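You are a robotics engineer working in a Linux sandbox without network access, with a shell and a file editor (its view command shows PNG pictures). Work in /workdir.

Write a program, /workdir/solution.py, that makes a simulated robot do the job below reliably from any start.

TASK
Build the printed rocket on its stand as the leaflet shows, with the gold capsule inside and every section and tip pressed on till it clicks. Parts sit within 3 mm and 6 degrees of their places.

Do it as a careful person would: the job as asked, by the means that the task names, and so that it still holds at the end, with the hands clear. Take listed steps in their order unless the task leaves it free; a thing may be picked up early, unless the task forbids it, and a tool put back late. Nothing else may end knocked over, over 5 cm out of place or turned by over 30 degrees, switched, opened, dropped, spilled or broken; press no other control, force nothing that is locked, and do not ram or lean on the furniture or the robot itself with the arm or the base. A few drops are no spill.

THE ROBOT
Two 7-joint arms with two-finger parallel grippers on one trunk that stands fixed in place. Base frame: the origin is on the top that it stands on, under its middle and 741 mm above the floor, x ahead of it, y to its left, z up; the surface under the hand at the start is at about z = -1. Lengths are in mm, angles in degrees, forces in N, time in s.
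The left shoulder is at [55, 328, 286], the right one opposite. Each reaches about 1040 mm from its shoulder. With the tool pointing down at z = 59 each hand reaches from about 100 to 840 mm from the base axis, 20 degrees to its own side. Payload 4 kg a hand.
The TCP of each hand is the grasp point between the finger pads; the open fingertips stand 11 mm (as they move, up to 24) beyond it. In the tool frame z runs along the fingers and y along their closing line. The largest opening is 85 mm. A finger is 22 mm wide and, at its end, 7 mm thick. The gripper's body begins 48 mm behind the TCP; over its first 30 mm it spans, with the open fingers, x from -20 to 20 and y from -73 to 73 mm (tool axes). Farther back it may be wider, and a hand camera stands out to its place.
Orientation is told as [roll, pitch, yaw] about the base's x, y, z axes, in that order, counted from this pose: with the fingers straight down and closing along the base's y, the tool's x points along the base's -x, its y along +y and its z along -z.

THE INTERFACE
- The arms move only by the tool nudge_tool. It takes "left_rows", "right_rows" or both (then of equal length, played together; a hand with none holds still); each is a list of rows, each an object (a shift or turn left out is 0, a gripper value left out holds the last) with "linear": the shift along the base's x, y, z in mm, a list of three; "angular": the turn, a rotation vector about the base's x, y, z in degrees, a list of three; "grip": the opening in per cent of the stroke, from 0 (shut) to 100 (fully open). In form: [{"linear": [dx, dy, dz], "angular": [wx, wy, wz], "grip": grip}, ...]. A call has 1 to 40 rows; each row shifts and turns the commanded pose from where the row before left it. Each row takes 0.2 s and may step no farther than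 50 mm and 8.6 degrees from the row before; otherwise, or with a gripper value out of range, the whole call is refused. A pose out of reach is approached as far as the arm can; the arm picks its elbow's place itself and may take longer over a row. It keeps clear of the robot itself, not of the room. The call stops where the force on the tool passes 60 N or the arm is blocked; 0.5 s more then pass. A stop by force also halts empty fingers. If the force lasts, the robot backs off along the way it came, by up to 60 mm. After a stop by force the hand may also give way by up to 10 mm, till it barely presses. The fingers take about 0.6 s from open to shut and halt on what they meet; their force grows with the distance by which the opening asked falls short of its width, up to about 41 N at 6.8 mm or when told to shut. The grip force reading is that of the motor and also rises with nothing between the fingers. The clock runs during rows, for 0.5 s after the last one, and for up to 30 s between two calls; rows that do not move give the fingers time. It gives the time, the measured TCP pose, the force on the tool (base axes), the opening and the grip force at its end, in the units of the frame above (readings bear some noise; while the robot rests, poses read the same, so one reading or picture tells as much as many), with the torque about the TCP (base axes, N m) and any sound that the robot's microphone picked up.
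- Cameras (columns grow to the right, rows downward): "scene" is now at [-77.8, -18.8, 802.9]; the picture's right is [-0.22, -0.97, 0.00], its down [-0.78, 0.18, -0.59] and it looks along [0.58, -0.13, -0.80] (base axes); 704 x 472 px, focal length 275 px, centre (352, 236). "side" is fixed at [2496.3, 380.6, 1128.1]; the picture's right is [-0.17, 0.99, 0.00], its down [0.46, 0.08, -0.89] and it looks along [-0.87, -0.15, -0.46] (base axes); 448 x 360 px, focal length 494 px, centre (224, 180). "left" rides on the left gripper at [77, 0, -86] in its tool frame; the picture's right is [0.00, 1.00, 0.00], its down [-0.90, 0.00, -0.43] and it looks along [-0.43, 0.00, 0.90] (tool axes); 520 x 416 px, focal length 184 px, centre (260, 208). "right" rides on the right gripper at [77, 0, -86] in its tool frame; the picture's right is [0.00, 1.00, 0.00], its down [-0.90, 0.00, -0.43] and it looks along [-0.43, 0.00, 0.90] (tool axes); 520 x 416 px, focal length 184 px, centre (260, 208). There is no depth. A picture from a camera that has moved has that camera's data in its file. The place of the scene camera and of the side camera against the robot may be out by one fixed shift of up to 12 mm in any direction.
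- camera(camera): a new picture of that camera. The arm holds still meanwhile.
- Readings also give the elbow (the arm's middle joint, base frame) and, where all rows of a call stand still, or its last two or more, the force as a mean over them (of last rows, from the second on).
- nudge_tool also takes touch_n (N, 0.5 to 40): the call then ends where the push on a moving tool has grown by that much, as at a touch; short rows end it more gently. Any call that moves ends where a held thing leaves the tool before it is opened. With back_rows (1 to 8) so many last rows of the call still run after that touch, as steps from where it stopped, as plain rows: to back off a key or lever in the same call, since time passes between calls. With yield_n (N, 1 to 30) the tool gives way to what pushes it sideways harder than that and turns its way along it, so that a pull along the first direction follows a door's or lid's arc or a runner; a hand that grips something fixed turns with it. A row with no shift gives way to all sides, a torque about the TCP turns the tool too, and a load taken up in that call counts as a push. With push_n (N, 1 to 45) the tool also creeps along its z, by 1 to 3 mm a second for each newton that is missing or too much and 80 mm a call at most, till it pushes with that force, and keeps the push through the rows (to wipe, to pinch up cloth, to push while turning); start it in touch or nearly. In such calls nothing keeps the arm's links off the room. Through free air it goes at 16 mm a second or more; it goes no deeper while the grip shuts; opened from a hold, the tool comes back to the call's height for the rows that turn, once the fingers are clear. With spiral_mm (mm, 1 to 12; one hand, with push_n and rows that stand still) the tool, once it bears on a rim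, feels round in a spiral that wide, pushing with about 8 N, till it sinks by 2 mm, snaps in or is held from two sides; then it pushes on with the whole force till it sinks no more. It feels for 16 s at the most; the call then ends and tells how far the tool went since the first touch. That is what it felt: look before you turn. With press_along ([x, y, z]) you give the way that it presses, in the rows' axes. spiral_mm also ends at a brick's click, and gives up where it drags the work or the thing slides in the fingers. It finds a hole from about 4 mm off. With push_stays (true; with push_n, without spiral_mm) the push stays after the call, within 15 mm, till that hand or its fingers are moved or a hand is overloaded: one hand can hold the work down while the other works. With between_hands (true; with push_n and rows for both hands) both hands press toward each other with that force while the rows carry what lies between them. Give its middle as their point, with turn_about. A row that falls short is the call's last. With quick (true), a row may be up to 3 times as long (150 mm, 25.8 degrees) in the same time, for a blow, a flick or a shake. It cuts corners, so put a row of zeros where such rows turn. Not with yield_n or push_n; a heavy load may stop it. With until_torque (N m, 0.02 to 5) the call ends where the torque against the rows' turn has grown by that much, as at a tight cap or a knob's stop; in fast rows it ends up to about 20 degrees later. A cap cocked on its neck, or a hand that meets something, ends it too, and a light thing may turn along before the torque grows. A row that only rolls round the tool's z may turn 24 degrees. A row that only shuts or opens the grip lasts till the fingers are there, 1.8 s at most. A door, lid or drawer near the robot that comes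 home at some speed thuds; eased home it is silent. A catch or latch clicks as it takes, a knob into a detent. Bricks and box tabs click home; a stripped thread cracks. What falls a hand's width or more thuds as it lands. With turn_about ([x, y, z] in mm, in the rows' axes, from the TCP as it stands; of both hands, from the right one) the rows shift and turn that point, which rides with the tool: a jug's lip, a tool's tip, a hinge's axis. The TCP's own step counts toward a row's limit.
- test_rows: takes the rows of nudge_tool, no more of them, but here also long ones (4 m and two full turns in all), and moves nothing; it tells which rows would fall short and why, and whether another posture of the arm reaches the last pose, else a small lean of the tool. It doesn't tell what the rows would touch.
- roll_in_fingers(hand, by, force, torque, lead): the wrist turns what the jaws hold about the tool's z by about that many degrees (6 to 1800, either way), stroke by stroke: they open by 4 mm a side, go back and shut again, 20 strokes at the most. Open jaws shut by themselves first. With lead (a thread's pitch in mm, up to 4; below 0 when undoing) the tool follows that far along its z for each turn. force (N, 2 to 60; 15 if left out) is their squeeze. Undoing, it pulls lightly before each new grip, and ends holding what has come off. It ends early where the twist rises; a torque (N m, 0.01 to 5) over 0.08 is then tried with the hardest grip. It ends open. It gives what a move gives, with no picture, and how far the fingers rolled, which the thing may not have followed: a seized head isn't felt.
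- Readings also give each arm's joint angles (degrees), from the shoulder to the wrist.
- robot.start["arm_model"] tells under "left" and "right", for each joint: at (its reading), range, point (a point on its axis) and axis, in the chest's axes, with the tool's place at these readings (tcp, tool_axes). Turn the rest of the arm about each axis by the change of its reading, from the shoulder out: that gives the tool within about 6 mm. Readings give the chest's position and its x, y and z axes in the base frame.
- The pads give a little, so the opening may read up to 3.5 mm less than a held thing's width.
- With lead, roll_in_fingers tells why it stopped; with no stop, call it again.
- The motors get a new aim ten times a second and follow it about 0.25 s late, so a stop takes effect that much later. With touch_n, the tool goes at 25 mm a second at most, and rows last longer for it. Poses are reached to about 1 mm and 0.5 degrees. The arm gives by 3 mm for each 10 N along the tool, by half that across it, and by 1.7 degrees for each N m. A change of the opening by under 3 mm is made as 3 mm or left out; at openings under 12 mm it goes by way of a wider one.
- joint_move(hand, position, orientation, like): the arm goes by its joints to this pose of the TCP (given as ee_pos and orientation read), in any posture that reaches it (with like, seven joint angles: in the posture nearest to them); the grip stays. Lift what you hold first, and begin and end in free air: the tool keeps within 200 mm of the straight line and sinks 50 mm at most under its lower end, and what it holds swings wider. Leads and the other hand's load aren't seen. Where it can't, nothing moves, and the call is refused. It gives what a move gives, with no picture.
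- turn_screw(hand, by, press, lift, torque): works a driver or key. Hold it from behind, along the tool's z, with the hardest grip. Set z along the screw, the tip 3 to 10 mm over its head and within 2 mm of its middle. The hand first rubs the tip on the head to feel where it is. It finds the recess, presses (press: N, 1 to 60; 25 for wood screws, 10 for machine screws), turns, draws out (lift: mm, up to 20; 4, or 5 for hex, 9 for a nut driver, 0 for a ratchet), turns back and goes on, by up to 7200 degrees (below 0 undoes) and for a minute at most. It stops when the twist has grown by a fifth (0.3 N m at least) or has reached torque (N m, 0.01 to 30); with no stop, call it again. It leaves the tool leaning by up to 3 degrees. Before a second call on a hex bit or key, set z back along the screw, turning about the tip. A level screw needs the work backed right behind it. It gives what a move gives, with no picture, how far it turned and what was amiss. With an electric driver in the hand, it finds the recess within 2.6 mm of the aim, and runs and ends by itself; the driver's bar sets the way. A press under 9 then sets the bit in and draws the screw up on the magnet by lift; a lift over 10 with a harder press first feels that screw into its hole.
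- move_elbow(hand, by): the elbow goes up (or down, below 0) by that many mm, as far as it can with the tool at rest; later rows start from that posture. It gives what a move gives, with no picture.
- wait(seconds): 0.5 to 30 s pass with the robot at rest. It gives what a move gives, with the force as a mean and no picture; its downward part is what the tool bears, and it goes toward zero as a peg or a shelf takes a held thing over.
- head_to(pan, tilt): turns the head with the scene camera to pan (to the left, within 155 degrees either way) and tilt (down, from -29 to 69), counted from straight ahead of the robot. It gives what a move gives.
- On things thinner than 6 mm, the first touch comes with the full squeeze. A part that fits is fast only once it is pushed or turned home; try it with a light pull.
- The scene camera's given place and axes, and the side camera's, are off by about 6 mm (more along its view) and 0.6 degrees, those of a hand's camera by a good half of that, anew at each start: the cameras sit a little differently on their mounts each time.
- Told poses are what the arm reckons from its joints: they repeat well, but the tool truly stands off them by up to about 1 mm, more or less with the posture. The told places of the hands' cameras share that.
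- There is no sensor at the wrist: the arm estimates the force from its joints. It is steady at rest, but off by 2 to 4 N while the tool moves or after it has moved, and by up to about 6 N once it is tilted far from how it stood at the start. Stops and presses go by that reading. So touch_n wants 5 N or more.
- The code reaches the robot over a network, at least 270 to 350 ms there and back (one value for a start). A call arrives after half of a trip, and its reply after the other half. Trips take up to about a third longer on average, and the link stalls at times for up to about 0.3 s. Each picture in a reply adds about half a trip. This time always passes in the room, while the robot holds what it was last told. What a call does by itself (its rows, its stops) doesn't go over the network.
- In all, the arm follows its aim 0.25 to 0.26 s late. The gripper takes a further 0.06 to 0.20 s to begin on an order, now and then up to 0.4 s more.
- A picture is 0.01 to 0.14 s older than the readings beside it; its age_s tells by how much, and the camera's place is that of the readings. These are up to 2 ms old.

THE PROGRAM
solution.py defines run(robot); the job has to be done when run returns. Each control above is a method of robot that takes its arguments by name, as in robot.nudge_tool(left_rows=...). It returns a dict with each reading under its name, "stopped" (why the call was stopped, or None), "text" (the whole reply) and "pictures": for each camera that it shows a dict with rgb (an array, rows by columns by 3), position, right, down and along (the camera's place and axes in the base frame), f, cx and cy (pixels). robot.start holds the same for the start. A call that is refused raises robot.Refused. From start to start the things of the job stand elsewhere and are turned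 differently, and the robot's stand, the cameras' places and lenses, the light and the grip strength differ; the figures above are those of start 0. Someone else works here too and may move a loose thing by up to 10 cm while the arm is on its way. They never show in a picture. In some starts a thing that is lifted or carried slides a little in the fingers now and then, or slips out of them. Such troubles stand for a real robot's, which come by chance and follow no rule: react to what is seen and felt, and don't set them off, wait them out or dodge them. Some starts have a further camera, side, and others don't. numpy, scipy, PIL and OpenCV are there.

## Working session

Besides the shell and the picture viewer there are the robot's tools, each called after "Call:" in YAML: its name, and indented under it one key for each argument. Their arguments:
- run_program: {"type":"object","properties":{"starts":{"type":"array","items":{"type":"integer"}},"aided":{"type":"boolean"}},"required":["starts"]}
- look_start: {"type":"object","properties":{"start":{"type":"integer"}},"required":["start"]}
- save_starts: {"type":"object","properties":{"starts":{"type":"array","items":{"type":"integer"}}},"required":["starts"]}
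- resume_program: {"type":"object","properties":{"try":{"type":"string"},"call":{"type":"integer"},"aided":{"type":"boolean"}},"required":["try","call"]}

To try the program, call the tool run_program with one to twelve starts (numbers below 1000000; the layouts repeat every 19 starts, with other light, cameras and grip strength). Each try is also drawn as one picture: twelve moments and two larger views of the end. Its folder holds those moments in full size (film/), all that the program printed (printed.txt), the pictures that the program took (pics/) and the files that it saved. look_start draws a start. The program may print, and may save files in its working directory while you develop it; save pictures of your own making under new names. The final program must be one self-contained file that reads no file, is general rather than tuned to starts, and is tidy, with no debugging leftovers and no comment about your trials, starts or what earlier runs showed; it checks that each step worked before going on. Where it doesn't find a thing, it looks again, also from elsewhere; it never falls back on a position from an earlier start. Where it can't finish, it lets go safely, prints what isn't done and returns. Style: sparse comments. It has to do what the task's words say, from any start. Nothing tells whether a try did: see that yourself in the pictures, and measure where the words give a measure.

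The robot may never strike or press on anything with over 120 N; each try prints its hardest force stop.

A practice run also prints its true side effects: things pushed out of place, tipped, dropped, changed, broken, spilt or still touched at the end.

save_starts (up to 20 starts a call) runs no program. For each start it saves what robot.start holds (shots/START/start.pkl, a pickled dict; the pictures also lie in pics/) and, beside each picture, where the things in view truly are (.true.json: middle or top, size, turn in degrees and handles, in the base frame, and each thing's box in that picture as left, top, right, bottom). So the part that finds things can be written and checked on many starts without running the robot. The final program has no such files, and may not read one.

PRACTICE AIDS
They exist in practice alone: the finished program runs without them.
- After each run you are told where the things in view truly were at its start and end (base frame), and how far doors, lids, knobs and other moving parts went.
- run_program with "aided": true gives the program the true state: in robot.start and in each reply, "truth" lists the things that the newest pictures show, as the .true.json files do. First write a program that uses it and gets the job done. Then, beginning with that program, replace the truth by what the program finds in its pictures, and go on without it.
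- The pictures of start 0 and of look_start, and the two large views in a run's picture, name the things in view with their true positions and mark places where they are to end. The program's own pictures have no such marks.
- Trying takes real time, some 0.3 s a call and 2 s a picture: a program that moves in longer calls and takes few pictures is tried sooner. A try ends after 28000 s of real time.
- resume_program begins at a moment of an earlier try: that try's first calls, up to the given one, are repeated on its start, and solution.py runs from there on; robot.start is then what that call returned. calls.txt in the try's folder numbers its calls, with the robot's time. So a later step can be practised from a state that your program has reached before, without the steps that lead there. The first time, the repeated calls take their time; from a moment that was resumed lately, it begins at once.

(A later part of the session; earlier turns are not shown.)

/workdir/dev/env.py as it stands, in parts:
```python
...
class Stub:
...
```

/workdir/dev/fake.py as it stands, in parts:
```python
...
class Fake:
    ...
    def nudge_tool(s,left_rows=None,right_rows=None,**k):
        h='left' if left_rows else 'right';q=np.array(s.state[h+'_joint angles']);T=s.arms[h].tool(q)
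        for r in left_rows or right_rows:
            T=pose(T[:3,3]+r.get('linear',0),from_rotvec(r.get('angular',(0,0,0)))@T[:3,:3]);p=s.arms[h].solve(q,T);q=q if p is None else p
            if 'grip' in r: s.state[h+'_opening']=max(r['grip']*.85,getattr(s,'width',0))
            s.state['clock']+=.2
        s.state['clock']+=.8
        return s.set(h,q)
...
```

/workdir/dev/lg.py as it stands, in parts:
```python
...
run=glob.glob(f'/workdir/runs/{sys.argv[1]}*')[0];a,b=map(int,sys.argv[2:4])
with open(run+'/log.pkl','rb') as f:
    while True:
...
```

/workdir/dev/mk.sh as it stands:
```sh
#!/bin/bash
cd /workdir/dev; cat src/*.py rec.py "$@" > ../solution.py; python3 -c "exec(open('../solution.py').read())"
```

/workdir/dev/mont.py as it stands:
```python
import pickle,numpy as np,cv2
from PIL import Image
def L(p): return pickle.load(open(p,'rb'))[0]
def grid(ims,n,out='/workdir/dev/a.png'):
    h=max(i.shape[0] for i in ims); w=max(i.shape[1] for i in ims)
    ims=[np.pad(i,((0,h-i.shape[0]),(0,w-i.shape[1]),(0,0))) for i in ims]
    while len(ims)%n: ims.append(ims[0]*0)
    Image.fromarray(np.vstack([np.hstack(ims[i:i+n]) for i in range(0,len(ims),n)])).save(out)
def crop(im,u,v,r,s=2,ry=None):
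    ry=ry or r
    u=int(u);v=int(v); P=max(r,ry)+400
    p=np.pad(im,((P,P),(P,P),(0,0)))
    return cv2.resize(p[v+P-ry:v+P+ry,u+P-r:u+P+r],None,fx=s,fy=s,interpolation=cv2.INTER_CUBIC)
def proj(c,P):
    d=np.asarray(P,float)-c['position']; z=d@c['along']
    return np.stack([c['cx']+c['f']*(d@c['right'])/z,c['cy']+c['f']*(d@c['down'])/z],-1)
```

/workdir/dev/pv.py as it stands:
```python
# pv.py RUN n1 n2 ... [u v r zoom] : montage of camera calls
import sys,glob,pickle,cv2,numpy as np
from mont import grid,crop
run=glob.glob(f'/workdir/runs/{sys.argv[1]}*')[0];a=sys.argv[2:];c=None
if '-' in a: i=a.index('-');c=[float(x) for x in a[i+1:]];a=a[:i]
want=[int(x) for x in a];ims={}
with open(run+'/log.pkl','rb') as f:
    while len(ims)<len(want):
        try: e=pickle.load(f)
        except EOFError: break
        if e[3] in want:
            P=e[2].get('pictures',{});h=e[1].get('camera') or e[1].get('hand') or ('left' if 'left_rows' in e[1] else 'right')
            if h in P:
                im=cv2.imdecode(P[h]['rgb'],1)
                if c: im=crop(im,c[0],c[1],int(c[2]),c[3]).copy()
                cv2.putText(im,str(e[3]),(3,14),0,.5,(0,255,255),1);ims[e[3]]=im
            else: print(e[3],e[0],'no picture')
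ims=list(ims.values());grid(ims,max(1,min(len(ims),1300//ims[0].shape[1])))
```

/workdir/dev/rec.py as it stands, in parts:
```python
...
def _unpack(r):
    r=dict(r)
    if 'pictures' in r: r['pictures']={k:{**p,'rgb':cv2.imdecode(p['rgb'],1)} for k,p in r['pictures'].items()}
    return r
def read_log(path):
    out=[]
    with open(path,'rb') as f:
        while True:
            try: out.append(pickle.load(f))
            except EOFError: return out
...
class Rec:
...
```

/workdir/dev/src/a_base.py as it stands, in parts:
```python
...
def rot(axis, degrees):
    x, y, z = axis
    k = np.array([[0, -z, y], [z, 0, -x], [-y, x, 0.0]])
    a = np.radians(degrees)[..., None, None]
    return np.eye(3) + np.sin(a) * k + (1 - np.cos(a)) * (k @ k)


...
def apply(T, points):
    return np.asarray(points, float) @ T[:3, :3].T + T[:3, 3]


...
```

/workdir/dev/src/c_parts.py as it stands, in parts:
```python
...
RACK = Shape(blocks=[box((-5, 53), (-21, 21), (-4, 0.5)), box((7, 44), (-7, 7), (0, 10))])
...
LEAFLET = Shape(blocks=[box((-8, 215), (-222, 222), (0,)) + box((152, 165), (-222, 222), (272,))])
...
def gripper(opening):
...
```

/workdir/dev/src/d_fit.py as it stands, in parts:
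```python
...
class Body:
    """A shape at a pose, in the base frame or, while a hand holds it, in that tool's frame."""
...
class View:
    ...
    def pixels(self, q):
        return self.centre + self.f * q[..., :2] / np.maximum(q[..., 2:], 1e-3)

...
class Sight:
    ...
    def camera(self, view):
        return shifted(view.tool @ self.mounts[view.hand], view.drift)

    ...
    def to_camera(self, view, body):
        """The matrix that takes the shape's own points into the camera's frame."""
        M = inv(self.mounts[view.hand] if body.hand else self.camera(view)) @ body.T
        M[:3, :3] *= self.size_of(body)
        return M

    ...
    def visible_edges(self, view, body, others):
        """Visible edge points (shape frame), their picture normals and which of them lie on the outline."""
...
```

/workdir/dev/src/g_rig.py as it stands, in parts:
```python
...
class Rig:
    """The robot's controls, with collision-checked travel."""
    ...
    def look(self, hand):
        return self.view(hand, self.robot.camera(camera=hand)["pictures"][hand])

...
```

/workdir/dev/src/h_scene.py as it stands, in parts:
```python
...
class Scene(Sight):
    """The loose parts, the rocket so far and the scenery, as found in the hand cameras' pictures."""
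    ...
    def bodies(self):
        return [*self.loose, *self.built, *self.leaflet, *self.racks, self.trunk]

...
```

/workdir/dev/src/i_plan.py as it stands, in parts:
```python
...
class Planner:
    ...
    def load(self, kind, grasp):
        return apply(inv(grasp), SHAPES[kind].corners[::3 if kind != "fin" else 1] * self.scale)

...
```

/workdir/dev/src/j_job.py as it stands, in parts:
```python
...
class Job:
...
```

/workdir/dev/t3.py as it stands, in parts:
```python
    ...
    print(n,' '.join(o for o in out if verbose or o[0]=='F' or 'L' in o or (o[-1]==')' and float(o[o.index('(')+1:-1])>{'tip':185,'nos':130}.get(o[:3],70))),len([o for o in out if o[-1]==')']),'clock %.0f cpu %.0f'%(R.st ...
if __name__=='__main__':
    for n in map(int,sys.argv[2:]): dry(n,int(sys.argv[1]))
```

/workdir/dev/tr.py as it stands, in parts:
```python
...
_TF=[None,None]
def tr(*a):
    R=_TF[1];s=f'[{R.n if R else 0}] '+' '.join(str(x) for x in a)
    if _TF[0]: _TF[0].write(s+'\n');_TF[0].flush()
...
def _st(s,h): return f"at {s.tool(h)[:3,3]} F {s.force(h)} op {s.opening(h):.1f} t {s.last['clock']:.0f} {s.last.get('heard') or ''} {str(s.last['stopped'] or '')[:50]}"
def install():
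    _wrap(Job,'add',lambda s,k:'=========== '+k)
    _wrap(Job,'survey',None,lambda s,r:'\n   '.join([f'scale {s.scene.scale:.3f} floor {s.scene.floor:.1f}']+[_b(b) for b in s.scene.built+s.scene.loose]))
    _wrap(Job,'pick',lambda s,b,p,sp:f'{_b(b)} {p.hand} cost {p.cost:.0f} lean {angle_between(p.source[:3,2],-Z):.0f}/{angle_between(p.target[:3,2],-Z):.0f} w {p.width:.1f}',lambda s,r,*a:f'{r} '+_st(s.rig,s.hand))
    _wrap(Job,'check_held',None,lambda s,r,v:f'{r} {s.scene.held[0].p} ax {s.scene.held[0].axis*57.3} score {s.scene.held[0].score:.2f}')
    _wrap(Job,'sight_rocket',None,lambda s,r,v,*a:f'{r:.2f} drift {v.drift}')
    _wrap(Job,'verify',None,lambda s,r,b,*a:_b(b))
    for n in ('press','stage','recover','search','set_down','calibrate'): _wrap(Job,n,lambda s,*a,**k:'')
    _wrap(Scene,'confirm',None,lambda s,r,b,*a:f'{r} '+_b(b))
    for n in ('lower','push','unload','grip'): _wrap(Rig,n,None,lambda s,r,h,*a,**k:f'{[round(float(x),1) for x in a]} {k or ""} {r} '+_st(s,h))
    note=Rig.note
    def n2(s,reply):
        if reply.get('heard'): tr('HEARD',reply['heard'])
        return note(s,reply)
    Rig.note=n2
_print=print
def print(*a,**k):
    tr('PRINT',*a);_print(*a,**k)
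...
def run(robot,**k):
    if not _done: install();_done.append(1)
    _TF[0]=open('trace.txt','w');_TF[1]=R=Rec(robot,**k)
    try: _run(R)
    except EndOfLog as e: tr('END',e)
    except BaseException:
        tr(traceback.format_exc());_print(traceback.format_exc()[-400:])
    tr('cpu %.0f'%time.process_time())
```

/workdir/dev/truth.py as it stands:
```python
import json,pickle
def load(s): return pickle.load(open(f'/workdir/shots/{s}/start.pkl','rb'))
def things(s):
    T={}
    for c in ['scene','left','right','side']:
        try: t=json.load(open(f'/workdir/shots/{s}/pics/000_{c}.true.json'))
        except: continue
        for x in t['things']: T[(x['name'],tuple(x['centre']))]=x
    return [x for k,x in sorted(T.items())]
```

View /workdir/dev/a.png

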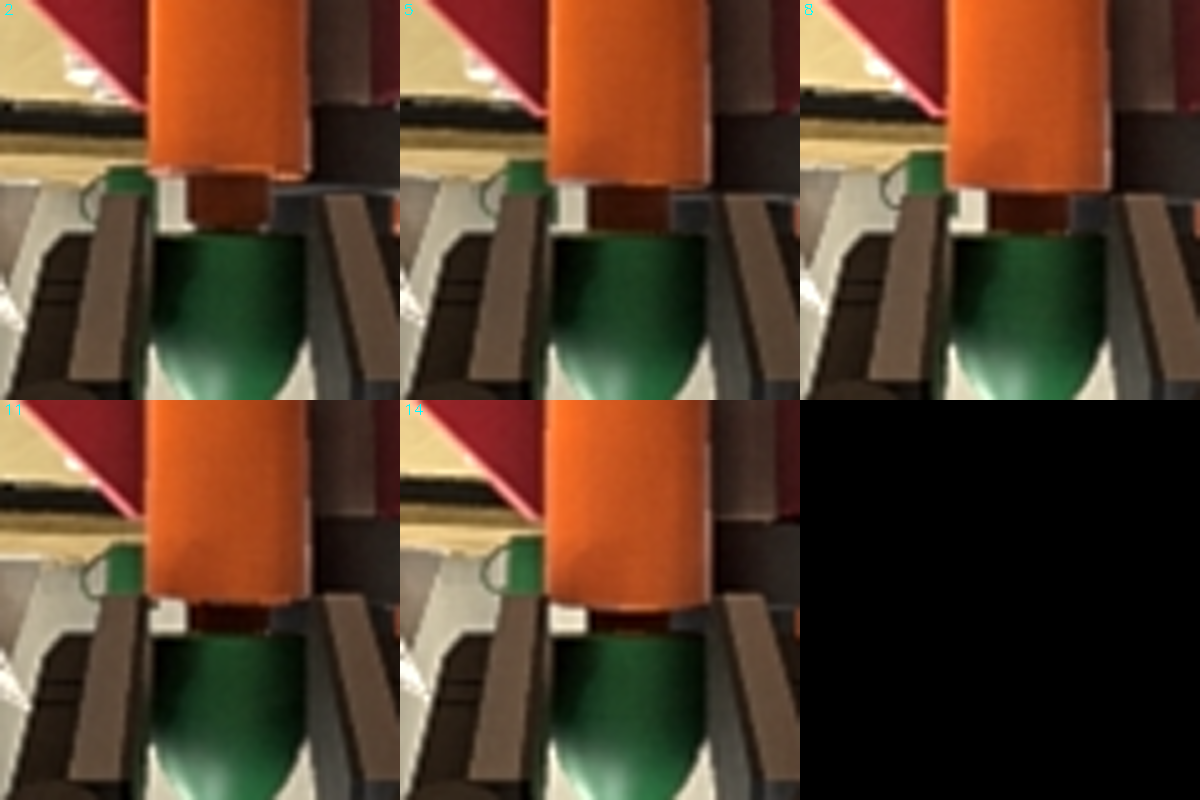

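```bash
cd /workdir/dev; cat > x1.py <<'EOF'

def run(robot):
    R=Rec(robot)
    def n(rows,**k):
        r=R.nudge_tool(right_rows=rows,**k);_print(R.n,r['right_ee_pos'],r['right_orientation'][1],r.get('right_mean force'),r.get('heard') or '',(r['stopped'] or '')[:40]);return r
    n([{'linear':[-1.2,-0.5,0]},{},{},{}])
    for i in range(7):
        n([{'linear':[0,0,-2.5]},{},{},{}])
        if i%3==0: R.camera(camera='right')
EOF
./mk.sh tr.py x1.py; python3 pv.py 011 244 246 - 260 235 40 5
```

```text
(no output)
```

Call:
resume_program:
  try: "011_start0"
  call: 256

```text
start 0: the program ran to its end; ended at 522 s after 11 calls; force stops 0; side effects: rk tip1 is still touched; picture: runs/013_start0/film.png
truly, at the start (base frame, mm): rocket stand middle [695.0, 85.0, 19.0], turned 10.0 degrees; tail section middle [522.0, -209.0, 30.0], turned -65.0 degrees; fin middle [230.0, -78.0, 27.0], turned -16.0 degrees; fin middle [240.0, -41.0, 27.0], turned -16.0 degrees; fin middle [251.0, -4.0, 27.0], turned -16.0 degrees; fin middle [261.0, 34.0, 27.0], turned -16.0 degrees; capsule middle [674.0, -162.0, 12.0], turned 90.0 degrees; booster middle [626.0, -226.0, 36.0], turned 107.0 degrees; booster middle [781.0, -78.0, 36.0], turned 169.0 degrees; collar middle [351.0, 100.0, 10.0], turned -167.0 degrees; tank section middle [599.0, -101.0, 23.0], turned 53.0 degrees; band middle [849.0, 145.0, 10.0], turned 7.0 degrees; cabin section middle [947.0, 133.0, 17.0], turned -56.0 degrees; nose cone middle [530.0, 30.0, 21.0], turned 5.0 degrees; booster tip middle [477.0, -127.0, 9.0], turned 41.0 degrees; booster tip middle [379.0, -140.0, 9.0], turned -89.0 degrees
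truly, at the end (base frame, mm): rocket stand middle [696.0, 85.0, 19.0], turned 10.0 degrees; tail section middle [696.0, 85.0, 54.0], turned 10.0 degrees; fin middle [657.0, 79.0, 52.0], turned -170.0 degrees; fin middle [703.0, 46.0, 52.0], turned -80.0 degrees; fin middle [690.0, 124.0, 52.0], turned 100.0 degrees; booster middle [720.0, 118.0, 60.0], turned 133.0 degrees; booster middle [673.0, 52.0, 60.0], turned -151.0 degrees; collar middle [696.0, 85.0, 88.0], turned 112.0 degrees; tank section middle [599.0, -101.0, 23.0], turned 53.0 degrees; band middle [849.0, 145.0, 10.0], turned 7.0 degrees; cabin section middle [947.0, 133.0, 17.0], turned -56.0 degrees; nose cone middle [530.0, 30.0, 21.0], turned 5.0 degrees; booster tip middle [477.0, -127.0, 9.0], turned 41.0 degrees; booster tip middle [673.0, 52.0, 110.0], turned -152.0 degrees; leaflet middle [473.0, 279.0, 135.0], turned 3.0 degrees; fin holder middle [245.0, -21.0, 7.0], turned -15.0 degrees
1 [651.0, 40.7, 116.5] -54.0 [1.94, -0.56, 2.55]  
2 [650.7, 40.7, 114.1] -54.0 [0.92, -0.3, 3.62]  
4 [651.4, 41.1, 112.9] -54.2 [1.05, -0.5, 6.88]  
5 [651.3, 41.0, 112.1] -54.4 [0.58, -0.54, 8.74]  
6 [652.3, 41.7, 111.8] -54.7 [-1.16, -1.2, 10.11]  
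8 [652.7, 41.9, 111.6] -54.9 [-0.83, -1.9, 12.03]  
9 [652.4, 41.7, 111.1] -55.1 [-0.78, -1.67, 14.63]  
10 [652.8, 41.9, 110.8] -55.4 [-0.9, -2.13, 17.79]
```

```bash
cd /workdir/dev; cat > x1.py <<'EOF'

def run(robot):
    R=Rec(robot)
    def n(rows,**k):
        r=R.nudge_tool(right_rows=rows,**k);_print(R.n,r['right_ee_pos'],r['right_orientation'][1],r.get('right_mean force'),r['right_wrist_torque'],r['right_opening'],r.get('heard') or '',(r['stopped'] or '')[:40]);return r
    n([{'linear':[-0.6,-0.3,0]},{},{},{}])
    n([{'linear':[0,0,-2.5]}]*3+[{},{},{}]);R.camera(camera='right')
    n([{'grip':30/.85},{},{},{}]);R.camera(camera='right')
    n([{'linear':[-3,-1.3,3]}]*3+[{},{},{}]);R.camera(camera='right')
EOF
./mk.sh tr.py x1.py
```

```text
(no output)
```

Call:
resume_program:
  try: "011_start0"
  call: 256

```text
start 0: the program ran to its end; ended at 517 s after 7 calls; force stops 0; side effects: none; picture: runs/014_start0/film.png
truly, at the start (base frame, mm): rocket stand middle [695.0, 85.0, 19.0], turned 10.0 degrees; tail section middle [522.0, -209.0, 30.0], turned -65.0 degrees; fin middle [230.0, -78.0, 27.0], turned -16.0 degrees; fin middle [240.0, -41.0, 27.0], turned -16.0 degrees; fin middle [251.0, -4.0, 27.0], turned -16.0 degrees; fin middle [261.0, 34.0, 27.0], turned -16.0 degrees; capsule middle [674.0, -162.0, 12.0], turned 90.0 degrees; booster middle [626.0, -226.0, 36.0], turned 107.0 degrees; booster middle [781.0, -78.0, 36.0], turned 169.0 degrees; collar middle [351.0, 100.0, 10.0], turned -167.0 degrees; tank section middle [599.0, -101.0, 23.0], turned 53.0 degrees; band middle [849.0, 145.0, 10.0], turned 7.0 degrees; cabin section middle [947.0, 133.0, 17.0], turned -56.0 degrees; nose cone middle [530.0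, 30.0, 21.0], turned 5.0 degrees; booster tip middle [477.0, -127.0, 9.0], turned 41.0 degrees; booster tip middle [379.0, -140.0, 9.0], turned -89.0 degrees
truly, at the end (base frame, mm): rocket stand middle [696.0, 85.0, 19.0], turned 10.0 degrees; tail section middle [696.0, 85.0, 54.0], turned 10.0 degrees; fin middle [657.0, 79.0, 52.0], turned -170.0 degrees; fin middle [703.0, 46.0, 52.0], turned -80.0 degrees; fin middle [690.0, 124.0, 52.0], turned 100.0 degrees; booster middle [720.0, 118.0, 60.0], turned 133.0 degrees; booster middle [672.0, 51.0, 60.0], turned -151.0 degrees; collar middle [696.0, 85.0, 88.0], turned 112.0 degrees; tank section middle [599.0, -101.0, 23.0], turned 53.0 degrees; band middle [849.0, 145.0, 10.0], turned 7.0 degrees; cabin section middle [947.0, 133.0, 17.0], turned -56.0 degrees; nose cone middle [530.0, 30.0, 21.0], turned 5.0 degrees; booster tip middle [477.0, -127.0, 9.0], turned 41.0 degrees; booster tip middle [672.0, 51.0, 111.0], turned -152.0 degrees; leaflet middle [473.0, 279.0, 135.0], turned 3.0 degrees; fin holder middle [245.0, -21.0, 7.0], turned -15.0 degrees
1 [651.9, 40.5, 116.5] -54.0 [1.56, -0.38, 2.7] [-0.19, 0.67, 0.21] 23.2  
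2 [652.0, 40.8, 112.5] -54.4 [0.5, -0.26, 7.94] [-0.29, 0.48, 0.23] 23.2  
4 [651.9, 40.7, 112.5] -54.4 [0.93, 0.25, 3.35] [-0.31, 0.57, 0.19] 30.0  
6 [642.7, 37.1, 117.5] -54.4 [1.56, 1.21, 0.86] [-0.24, 0.37, 0.06] 30.0
```

```bash
cd /workdir/dev; python3 pv.py 014 3 5 7 - 260 235 40 5
```

```text
(no output)
```

View /workdir/dev/a.png

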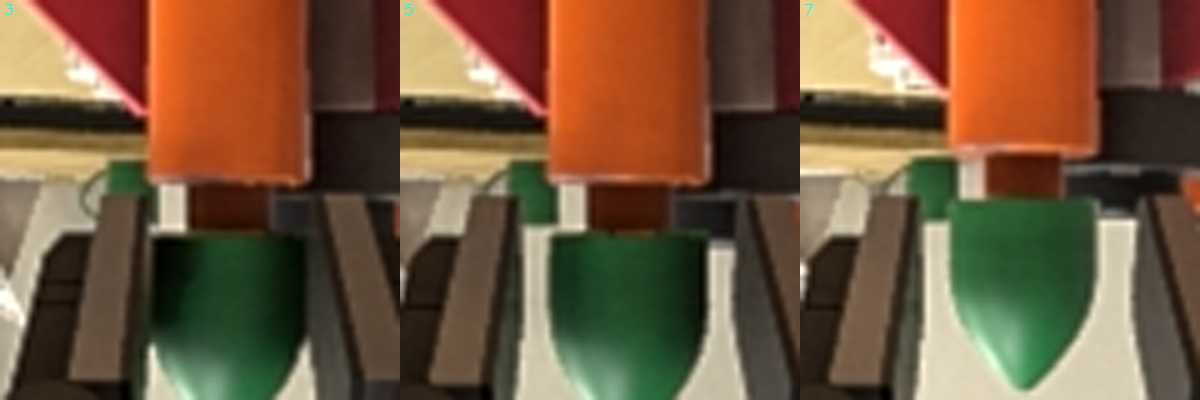

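```bash
cd /workdir/dev; cat > x1.py <<'EOF'

def run(robot):
    R=Rec(robot)
    def n(rows,**k):
        r=R.nudge_tool(right_rows=rows,**k);_print(R.n,r['right_ee_pos'],r['right_orientation'][1],r.get('right_mean force'),r['right_opening'],r.get('heard') or '',(r['stopped'] or '')[:40]);return r
    r=n([{'linear':[0,0,20]}]*2)
    a=rot(Z,24.6)@Y*54.4
    d=np.array([672.3,51.2,126+24.6+4])-r['right_ee_pos']
    n([{'linear':list(d/10),'angular':list(a/10)}]*10+[{'grip':8/.85},{},{}]);R.camera(camera='right')
    n([{'linear':[0,0,-1.5]}]*12,touch_n=5);R.camera(camera='right')
    for f in (10,20,25,30,35,40,45):
        n([{}]*6,push_n=f,press_along=[-.15,-.1,-1])
    R.camera(camera='right')
EOF
./mk.sh tr.py x1.py
```

```text
(no output)
```

Call:
resume_program:
  try: "014_start0"
  call: 262

```text
start 0: the program ran to its end; ended at 541 s after 13 calls; force stops 0; side effects: rk stand is still touched; rk fin0 is still touched; picture: runs/015_start0/film.png
truly, at the start (base frame, mm): rocket stand middle [695.0, 85.0, 19.0], turned 10.0 degrees; tail section middle [522.0, -209.0, 30.0], turned -65.0 degrees; fin middle [230.0, -78.0, 27.0], turned -16.0 degrees; fin middle [240.0, -41.0, 27.0], turned -16.0 degrees; fin middle [251.0, -4.0, 27.0], turned -16.0 degrees; fin middle [261.0, 34.0, 27.0], turned -16.0 degrees; capsule middle [674.0, -162.0, 12.0], turned 90.0 degrees; booster middle [626.0, -226.0, 36.0], turned 107.0 degrees; booster middle [781.0, -78.0, 36.0], turned 169.0 degrees; collar middle [351.0, 100.0, 10.0], turned -167.0 degrees; tank section middle [599.0, -101.0, 23.0], turned 53.0 degrees; band middle [849.0, 145.0, 10.0], turned 7.0 degrees; cabin section middle [947.0, 133.0, 17.0], turned -56.0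 degrees; nose cone middle [530.0, 30.0, 21.0], turned 5.0 degrees; booster tip middle [477.0, -127.0, 9.0], turned 41.0 degrees; booster tip middle [379.0, -140.0, 9.0], turned -89.0 degrees
truly, at the end (base frame, mm): rocket stand middle [696.0, 85.0, 19.0], turned 10.0 degrees; tail section middle [691.0, 86.0, 57.0], turned 9.0 degrees; fin middle [653.0, 81.0, 48.0], turned -174.0 degrees; fin middle [697.0, 47.0, 57.0], turned -82.0 degrees; fin middle [685.0, 125.0, 53.0], turned 99.0 degrees; booster middle [720.0, 119.0, 60.0], turned 133.0 degrees; booster middle [672.0, 51.0, 60.0], turned -153.0 degrees; collar middle [685.0, 86.0, 90.0], turned 111.0 degrees; tank section middle [599.0, -101.0, 23.0], turned 53.0 degrees; band middle [849.0, 145.0, 10.0], turned 7.0 degrees; cabin section middle [947.0, 133.0, 17.0], turned -56.0 degrees; nose cone middle [530.0, 30.0, 21.0], turned 5.0 degrees; booster tip middle [477.0, -127.0, 9.0], turned 41.0 degrees; booster tip middle [668.0, 49.0, 107.0], turned -153.0 degrees; leaflet middle [473.0, 279.0, 135.0], turned 3.0 degrees; fin holder middle [245.0, -21.0, 7.0], turned -15.0 degrees
1 [642.3, 36.6, 158.1] -54.4 None 30.0  
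2 [670.2, 50.6, 155.2] -3.8 None 30.0  
4 [670.5, 51.0, 136.7] -3.8 None 30.0  
6 [668.7, 49.9, 126.1] -3.8 [2.7, 0.08, 3.27] 30.0  
7 [664.1, 47.0, 97.2] -3.8 [2.88, 0.65, 3.28] 30.0  
8 [660.3, 44.7, 70.5] -4.5 [1.74, -0.18, 6.85] 30.0  
9 [655.4, 42.4, 44.8] -4.1 [-2.92, -1.95, 17.87] 30.0  
10 [652.3, 42.2, 37.3] -5.6 [-9.28, -5.11, 24.92] 30.4  
11 [651.5, 42.7, 35.5] -6.4 [-15.85, -8.86, 40.98] 31.2  
12 [651.5, 42.6, 35.2] -6.6 [-19.26, -10.42, 48.7] 31.6
```

```bash
cd /workdir/dev; cat > x1.py <<'EOF'

def run(robot):
    R=Rec(robot)
    def n(rows,**k):
        r=R.nudge_tool(right_rows=rows,**k);_print(R.n,r['right_ee_pos'],r['right_orientation'][1],r.get('right_mean force'),r['right_opening'],r.get('heard') or '',(r['stopped'] or '')[:40]);return r
    _print(robot.start['text'][:300],robot.start['right_joint angles'])
    r=n([{'grip':8/.85}])
    d=np.array([672.3,51.2,155])-r['right_ee_pos']-rot(Z,24.6)@X*1.6
    n([{'linear':list(d)},{},{}]);R.camera(camera='right')
    r=n([{'linear':[0,0,-1.5]}]*10,touch_n=5);R.camera(camera='right')
    for f in (10,20,25,30,35,40,45) if r['stopped'] else ():
        n([{}]*6,push_n=f,press_along=[-.15,-.1,-1])
    R.camera(camera='right')
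EOF
./mk.sh tr.py x1.py
```

```text
(no output)
```

Call:
resume_program:
  try: "015_start0"
  call: 264

```text
start 0: the program ran to its end; ended at 543 s after 13 calls; force stops 0; side effects: rk tip1 is still touched; picture: runs/016_start0/film.png
truly, at the start (base frame, mm): rocket stand middle [695.0, 85.0, 19.0], turned 10.0 degrees; tail section middle [522.0, -209.0, 30.0], turned -65.0 degrees; fin middle [230.0, -78.0, 27.0], turned -16.0 degrees; fin middle [240.0, -41.0, 27.0], turned -16.0 degrees; fin middle [251.0, -4.0, 27.0], turned -16.0 degrees; fin middle [261.0, 34.0, 27.0], turned -16.0 degrees; capsule middle [674.0, -162.0, 12.0], turned 90.0 degrees; booster middle [626.0, -226.0, 36.0], turned 107.0 degrees; booster middle [781.0, -78.0, 36.0], turned 169.0 degrees; collar middle [351.0, 100.0, 10.0], turned -167.0 degrees; tank section middle [599.0, -101.0, 23.0], turned 53.0 degrees; band middle [849.0, 145.0, 10.0], turned 7.0 degrees; cabin section middle [947.0, 133.0, 17.0], turned -56.0 degrees; nose cone middle [530.0, 30.0, 21.0], turned 5.0 degrees; booster tip middle [477.0, -127.0, 9.0], turned 41.0 degrees; booster tip middle [379.0, -140.0, 9.0], turned -89.0 degrees
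truly, at the end (base frame, mm): rocket stand middle [696.0, 85.0, 19.0], turned 10.0 degrees; tail section middle [696.0, 85.0, 54.0], turned 10.0 degrees; fin middle [657.0, 79.0, 52.0], turned -170.0 degrees; fin middle [703.0, 46.0, 52.0], turned -80.0 degrees; fin middle [690.0, 124.0, 52.0], turned 100.0 degrees; capsule middle [674.0, -162.0, 12.0], turned 90.0 degrees; booster middle [720.0, 118.0, 60.0], turned 133.0 degrees; booster middle [672.0, 51.0, 60.0], turned -151.0 degrees; collar middle [696.0, 85.0, 88.0], turned 112.0 degrees; tank section middle [599.0, -101.0, 23.0], turned 53.0 degrees; band middle [849.0, 145.0, 10.0], turned 7.0 degrees; cabin section middle [947.0, 133.0, 17.0], turned -56.0 degrees; nose cone middle [530.0, 30.0, 21.0], turned 5.0 degrees; booster tip middle [477.0, -127.0, 9.0], turned 41.0 degrees; booster tip middle [672.0, 51.0, 104.0], turned -152.0 degrees; leaflet middle [473.0, 279.0, 135.0], turned 3.0 degrees
clock: 522.0
left_ee_pos: [239.9, 330.0, 324.7]
left_orientation: [0.0, -0.2, 0.0]
left_contact_force: [1.5, 0.2, 1.3]
left_wrist_torque: [-0.09, 0.16, 0.13]
left_opening: 55.2
left_gripper_force: 0.1
left_joint angles: [-76.3, -30.1, -38.6, 116.6, -18.4, 87.8, -137.7]
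left_elbow: [2.9, 122.8, 648.0 [42.4, 70.4, 66.4, 24.2, -61.1, 95.0, -175.4]
1 [670.6, 51.1, 154.9] -3.8 [3.18, -0.12, 0.67] 8.0  
2 [670.5, 50.3, 154.8] -3.8 [2.96, 0.22, 0.1] 8.0  
4 [670.8, 50.0, 145.1] -3.8 None 8.4  stopped in row 9 (right hand): the force
6 [670.1, 50.0, 144.1] -4.0 [2.89, 0.33, 7.62] 8.8  
7 [669.7, 49.3, 141.9] -4.6 [2.9, 0.94, 16.12] 9.6  
8 [669.4, 49.4, 141.0] -4.9 [2.26, 0.52, 23.01] 9.6  
9 [669.4, 48.7, 136.4] -5.3 [2.73, 0.27, 26.72] 10.0 snap 
10 [669.0, 48.8, 136.3] -5.6 [2.36, -0.22, 33.57] 10.0  
11 [669.4, 48.6, 136.3] -5.8 [1.7, 0.06, 39.1] 9.6  
12 [669.0, 48.6, 136.2] -6.2 [2.08, -0.22, 44.12] 9.6
```

```bash
cd /workdir/dev; python3 - <<'EOF'
s=open('tr.py').read()
s=s.replace("    note=Rig.note\n","""    look=Job.look
    def l2(s):
        _dump();v=look(s);_PEND.append((_TF[1].n,s,v));return v
    Job.look=l2
    note=Rig.note
""").replace("        if reply.get('heard')","        _dump()\n        if reply.get('heard')").replace("def install():","""_PEND=[]
def _dump():
    while _PEND:
        n,J,v=_PEND.pop();S=J.scene
        with open('states.pkl','ab') as f: pickle.dump((n,dict(S.mounts),S.scale,S.floor,{g:[(b.kind,b.T,b.hand) for b in getattr(S,g)] for g in('loose','held','built')},[b.T for b in S.leaflet],[b.T for b in S.racks],v.hand,v.tool,v.drift,v.opening),f)
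def install():""").replace("    tr('cpu %.0f'","    _dump();tr('cpu %.0f'")
open('tr.py','w').write(s)
EOF
cat > ov.py <<'EOF'
# ov.py RUN n1 n2 ... [- u v r zoom] : overlays
exec(open('/workdir/dev/env.py').read())
import sys
def state(run,n):
    run=glob.glob(f'/workdir/runs/{run}*')[0]
    st=[e for e in read_log(run+'/states.pkl') if e[0]==n][-1]
    with open(run+'/log.pkl','rb') as f:
        e0=e=pickle.load(f)
        while e[3]!=n: e=pickle.load(f)
    _,mounts,scale,floor,G,leaf,racks,hand,tool,drift,op=st
    rig=Rig(Stub(_unpack(e0[2])));S=Scene(mounts,[a.shoulder for a in rig.arms.values()]);S.scale,S.floor=scale,floor
    for g in G: setattr(S,g,[Body(*b) for b in G[g]])
    S.leaflet=[Body(LEAFLET,T) for T in leaf];S.racks=[Body(RACK,T) for T in racks]
    v=View(hand,_unpack(e[2])['pictures'][hand],tool,op);v.drift=drift;v.held=S.held
    return S,v
def overlay(S,v,c,bodies=None,label=''):
    z=c[3];im=crop(v.rgb,c[0],c[1],int(c[2]),z,int(c[4]) if len(c)>4 else None).copy();o=np.array([int(c[0])-c[2],int(c[1])-(c[4] if len(c)>4 else c[2])])
    for b in S.loose+S.built+S.held if bodies is None else bodies:
        e=S.visible_edges(v,b,[*S.bodies(),*v.held,Body(gripper(v.opening),np.eye(4),v.hand)])
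        for p in v.pixels(apply(S.to_camera(v,b),e[0])): cv2.circle(im,np.int32((p-o+.5)*z),1 if z>3 else 0,(0,255,0) if b.hand else (0,255,255),-1)
    cv2.putText(im,label,(3,14),0,.5,(0,255,255),1);return im
if __name__=='__main__':
    a=sys.argv[2:];c=[260,208,260,1.2,208]
    if '-' in a: i=a.index('-');c=[float(x) for x in a[i+1:]];a=a[:i]
    ims=[overlay(*state(sys.argv[1],int(n)),c,label=n) for n in a];grid(ims,max(1,min(len(ims),1300//ims[0].shape[1])))
EOF
mkdir -p tmp; cd tmp; rm -f states.pkl; cat ../src/*.py ../rec.py ../tr.py > s.py; OMP_NUM_THREADS=1 python3 -c "
exec(open('s.py').read())
run(None,log='/workdir/runs/011_start0/log.pkl',upto=300,save=None)"; tail -2 trace.txt; cp states.pkl ../../runs/011_start0/; cd ..; python3 ov.py 011 83 85 89 98 - 260 200 80 4
```

```text
tip: the tip does not go in
[300] END end
[300] cpu 36
```

View /workdir/dev/a.png

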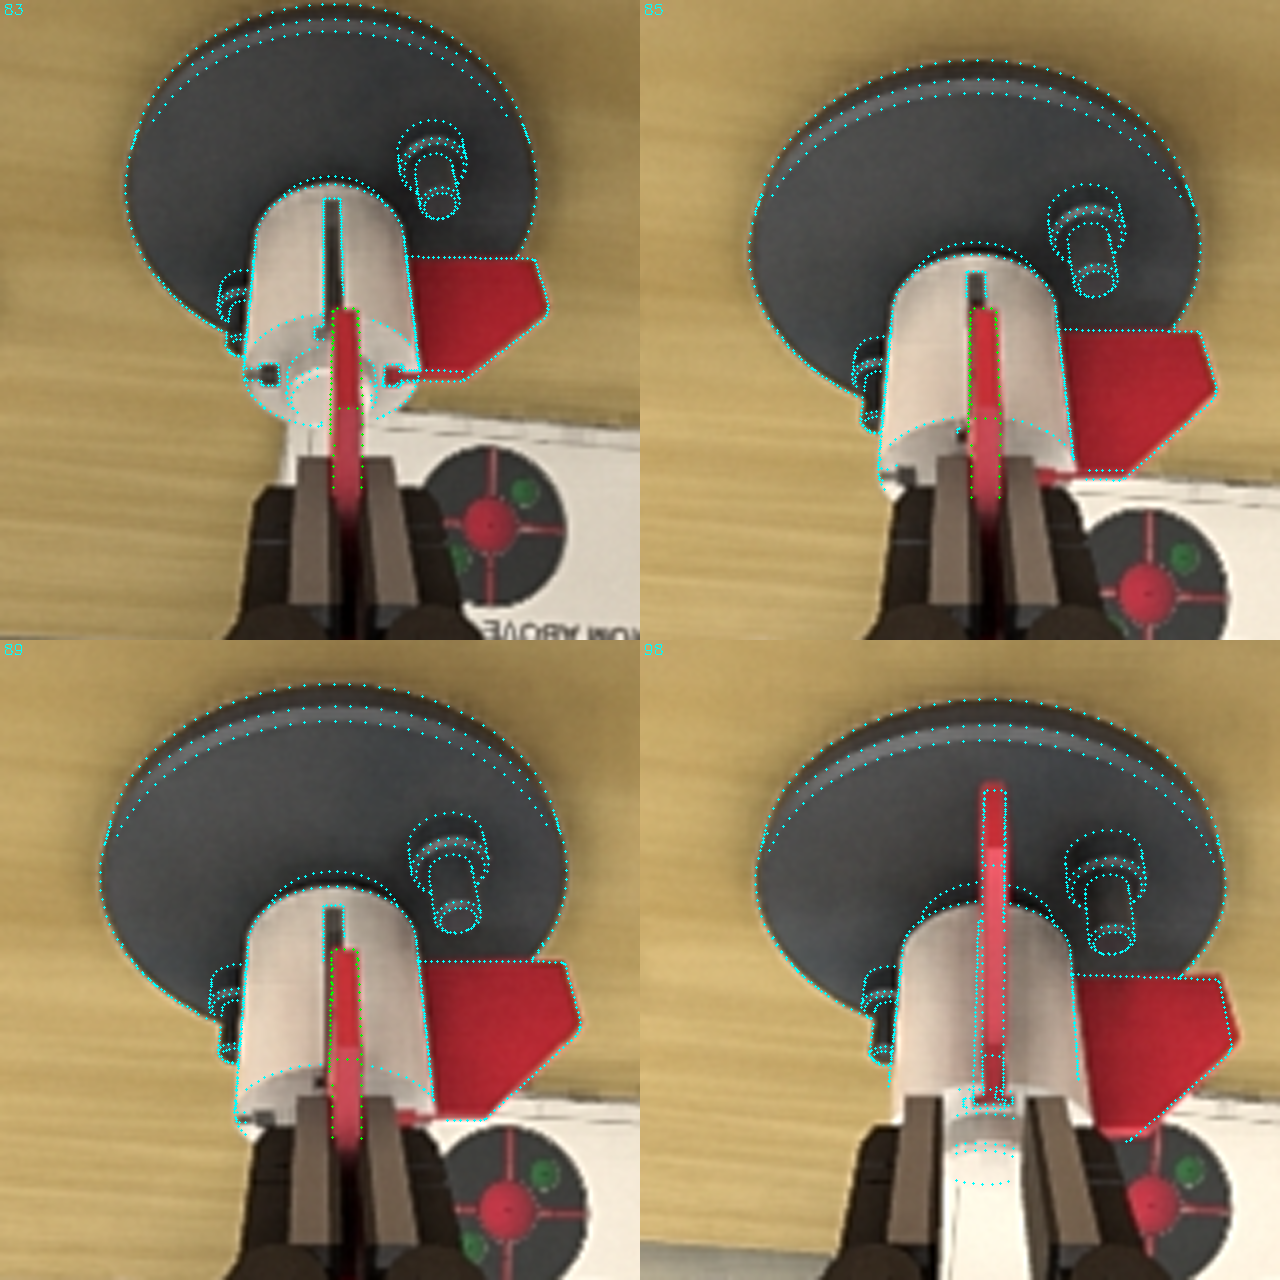

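```bash
cd /workdir/dev; cat > an1.py <<'EOF'
import sys,glob,pickle,numpy as np
np.set_printoptions(precision=1,suppress=True)
run=glob.glob(f'/workdir/runs/{sys.argv[1]}*')[0];cmd={};out=[]
with open(run+'/log.pkl','rb') as f:
    while True:
        try: e=pickle.load(f)
        except EOFError: break
        k,r=e[1],e[2]
        if e[3]>int(sys.argv[3]): break
        if isinstance(r,str) or e[0] not in('joint_move','nudge_tool'): continue
        if e[0]=='joint_move': h=k['hand'];cmd[h]=np.array(k['position']);d='J'
        else:
            h='left' if 'left_rows' in k else 'right';d=np.sum([x.get('linear',(0,0,0)) for x in k[h+'_rows']],0)
            if cmd.get(h) is None: continue
            cmd[h]=cmd[h]+d
            if r['stopped'] or 'push_n' in k: cmd[h]=None;continue
        if e[3]>=int(sys.argv[2]): out.append(f"{e[3]} {d if isinstance(d,str) else d.round().astype(int)} e{np.array(r[h+'_ee_pos'])-cmd[h]}")
print(' | '.join(out))
EOF
python3 an1.py 011 26 160; python3 - <<'EOF'
import pickle
with open('/workdir/runs/011_start0/log.pkl','rb') as f:
    while True:
        e=pickle.load(f)
        if e[3] in(92,327): print(e[3],[l for l in e[2]['text'].split('\n') if not l.startswith(('left','right','chest','head'))])
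        if e[3]>330: break
EOF
```

```text
27 [0 0 0] e[ 0.3  0.4 -0. ] | 28 J e[ 0.1  0.1 -0. ] | 30 [  0   0 -50] e[-0.7 -0.6 -0.1] | 32 [  1   0 -39] e[ 0.2  0.5 -0.3] | 33 [0 0 0] e[ 0.3 -0.   0.4] | 34 [ 0  0 88] e[-0.1  0.2  0.6] | 35 J e[ 0.   0.4 -0.6] | 37 [  0  -1 -43] e[ 0.1 -0.2  0.6] | 39 [ 0  0 -4] e[ 0.3 -0.3  0.1] | 40 [  0   0 -13] e[ 0.  -0.2  0.3] | 41 [  0   0 -10] e[0.2 0.2 4.2] | 42 [ 0  0 -4] e[0.2 0.2 8.2] | 43 [ 0  0 -4] e[ 0.2  0.2 12.2] | 50 J e[-0.8  0.2 -0.2] | 51 J e[ 0.6  0.  -0.1] | 53 [ -1  -2 -46] e[ 0.1 -0.5 -0.4] | 55 [  0   1 -38] e[ 0.2 -0.  -0.8] | 56 [0 0 0] e[ 0.2 -0.  -0.6] | 57 [ 0  0 84] e[ 0.  -0.  -0.2] | 58 J e[ 0.2 -0.  -0.7] | 59 J e[-0.   0.6  0.4] | 61 [  1  -1 -32] e[ 0.3 -0.3 -0.5] | 63 [-1  1 -5] e[-0.1  0.  -0.5] | 64 [  0   0 -13] e[-0.2 -0.2  0. ] | 75 J e[ 0.3 -0.3 -0.3] | 77 [  0   0 -46] e[-0.3 -0.5 -0.6] | 79 [  1   0 -38] e[ 0.3 -0.1 -0.2] | 80 [0 0 0] e[ 0.2 -0.1 -0.3] | 81 [ 0  0 83] e[0.6 0.5 0.5] | 82 J e[-0.  -0.1 -0.3] | 84 [  0   0 -32] e[ 0.3  0.3 -0.3] | 86 [ 0 -1 -5] e[0.1 0.2 0.4] | 100 J e[ 0.2  0.3 -0.2] | 101 J e[ 0.1 -0.1  0.6] | 102 J e[0.1 0.6 0.4] | 104 [ -1  -1 -47] e[-0.1 -0.4  0.2] | 106 [  0   1 -38] e[ 0.3 -0.7 -0. ] | 107 [0 0 0] e[0.8 0.2 0.5] | 108 [ 0  0 83] e[ 0.7 -0.   0.2] | 109 J e[ 0.1  0.  -0.1] | 111 J e[-0.   0.2  0.2] | 113 [  1   0 -32] e[-0.2  0.  -0.4] | 115 [ 1  0 -3] e[-0.7 -0.3  0.2] | 116 [  0   0 -13] e[0.1 0.2 0.8] | 117 [  0   0 -44] e[0.7 0.3 5.4] | 118 [ 0  0 -5] e[0.8 0.5 9.9] | 119 [ 0  0 -4] e[ 1.   0.5 14.4] | 125 J e[ 0.4 -0.  -0.1] | 126 J e[-0.2 -0.3 -0.2] | 127 [0 0 0] e[ 0.1 -0.   0.2] | 128 J e[-0.2  0.1 -0.5] | 129 J e[-0.1  0.3 -0.4] | 131 J e[-0.1  0.3  0.4] | 132 J e[0.3 0.3 0.1] | 134 J e[0.  0.4 0.2] | 135 J e[0.2 0.5 0.5] | 137 [0 0 0] e[-0.1  0.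   0.3] | 138 J e[ 0.  -0.1 -0.1] | 139 J e[-0.1  0.1 -0.3] | 141 [  0   1 -46] e[-0.1 -0.1 -0.8] | 143 [  0   0 -38] e[ 0.6  0.  -0.3] | 144 [0 0 0] e[ 0.3  0.2 -0.2] | 145 [ 0  0 84] e[0.5 0.1 0.4] | 146 J e[-0.5 -0.2  0.2] | 147 J e[ 0.7 -0.1 -0.7] | 149 [  0   2 -31] e[-0.5 -0.3  0.1] | 151 [ 1  0 -4] e[-0.5 -0.  -0.2] | 152 [  0   0 -13] e[-0.  -0.5  0.4] | 153 [  0   0 -43] e[ 0.2 -0.6  4.4] | 154 [ 0  0 -4] e[ 0.3 -0.6  8.3] | 155 [ 0  0 -4] e[ 0.4 -0.5 12.1]
92 ['clock: 197.0', 'the right tool went since the first touch: [-1.2, -5.7, -49.3]', 'stopped in row 6 (right hand): it sank and bears again, or is held from two sides; the commanded pose is now the measured one']
327 ['clock: 668.6', 'heard: thud', 'stopped (right hand): the held thing left the tool; the commanded pose is now the measured one']
```

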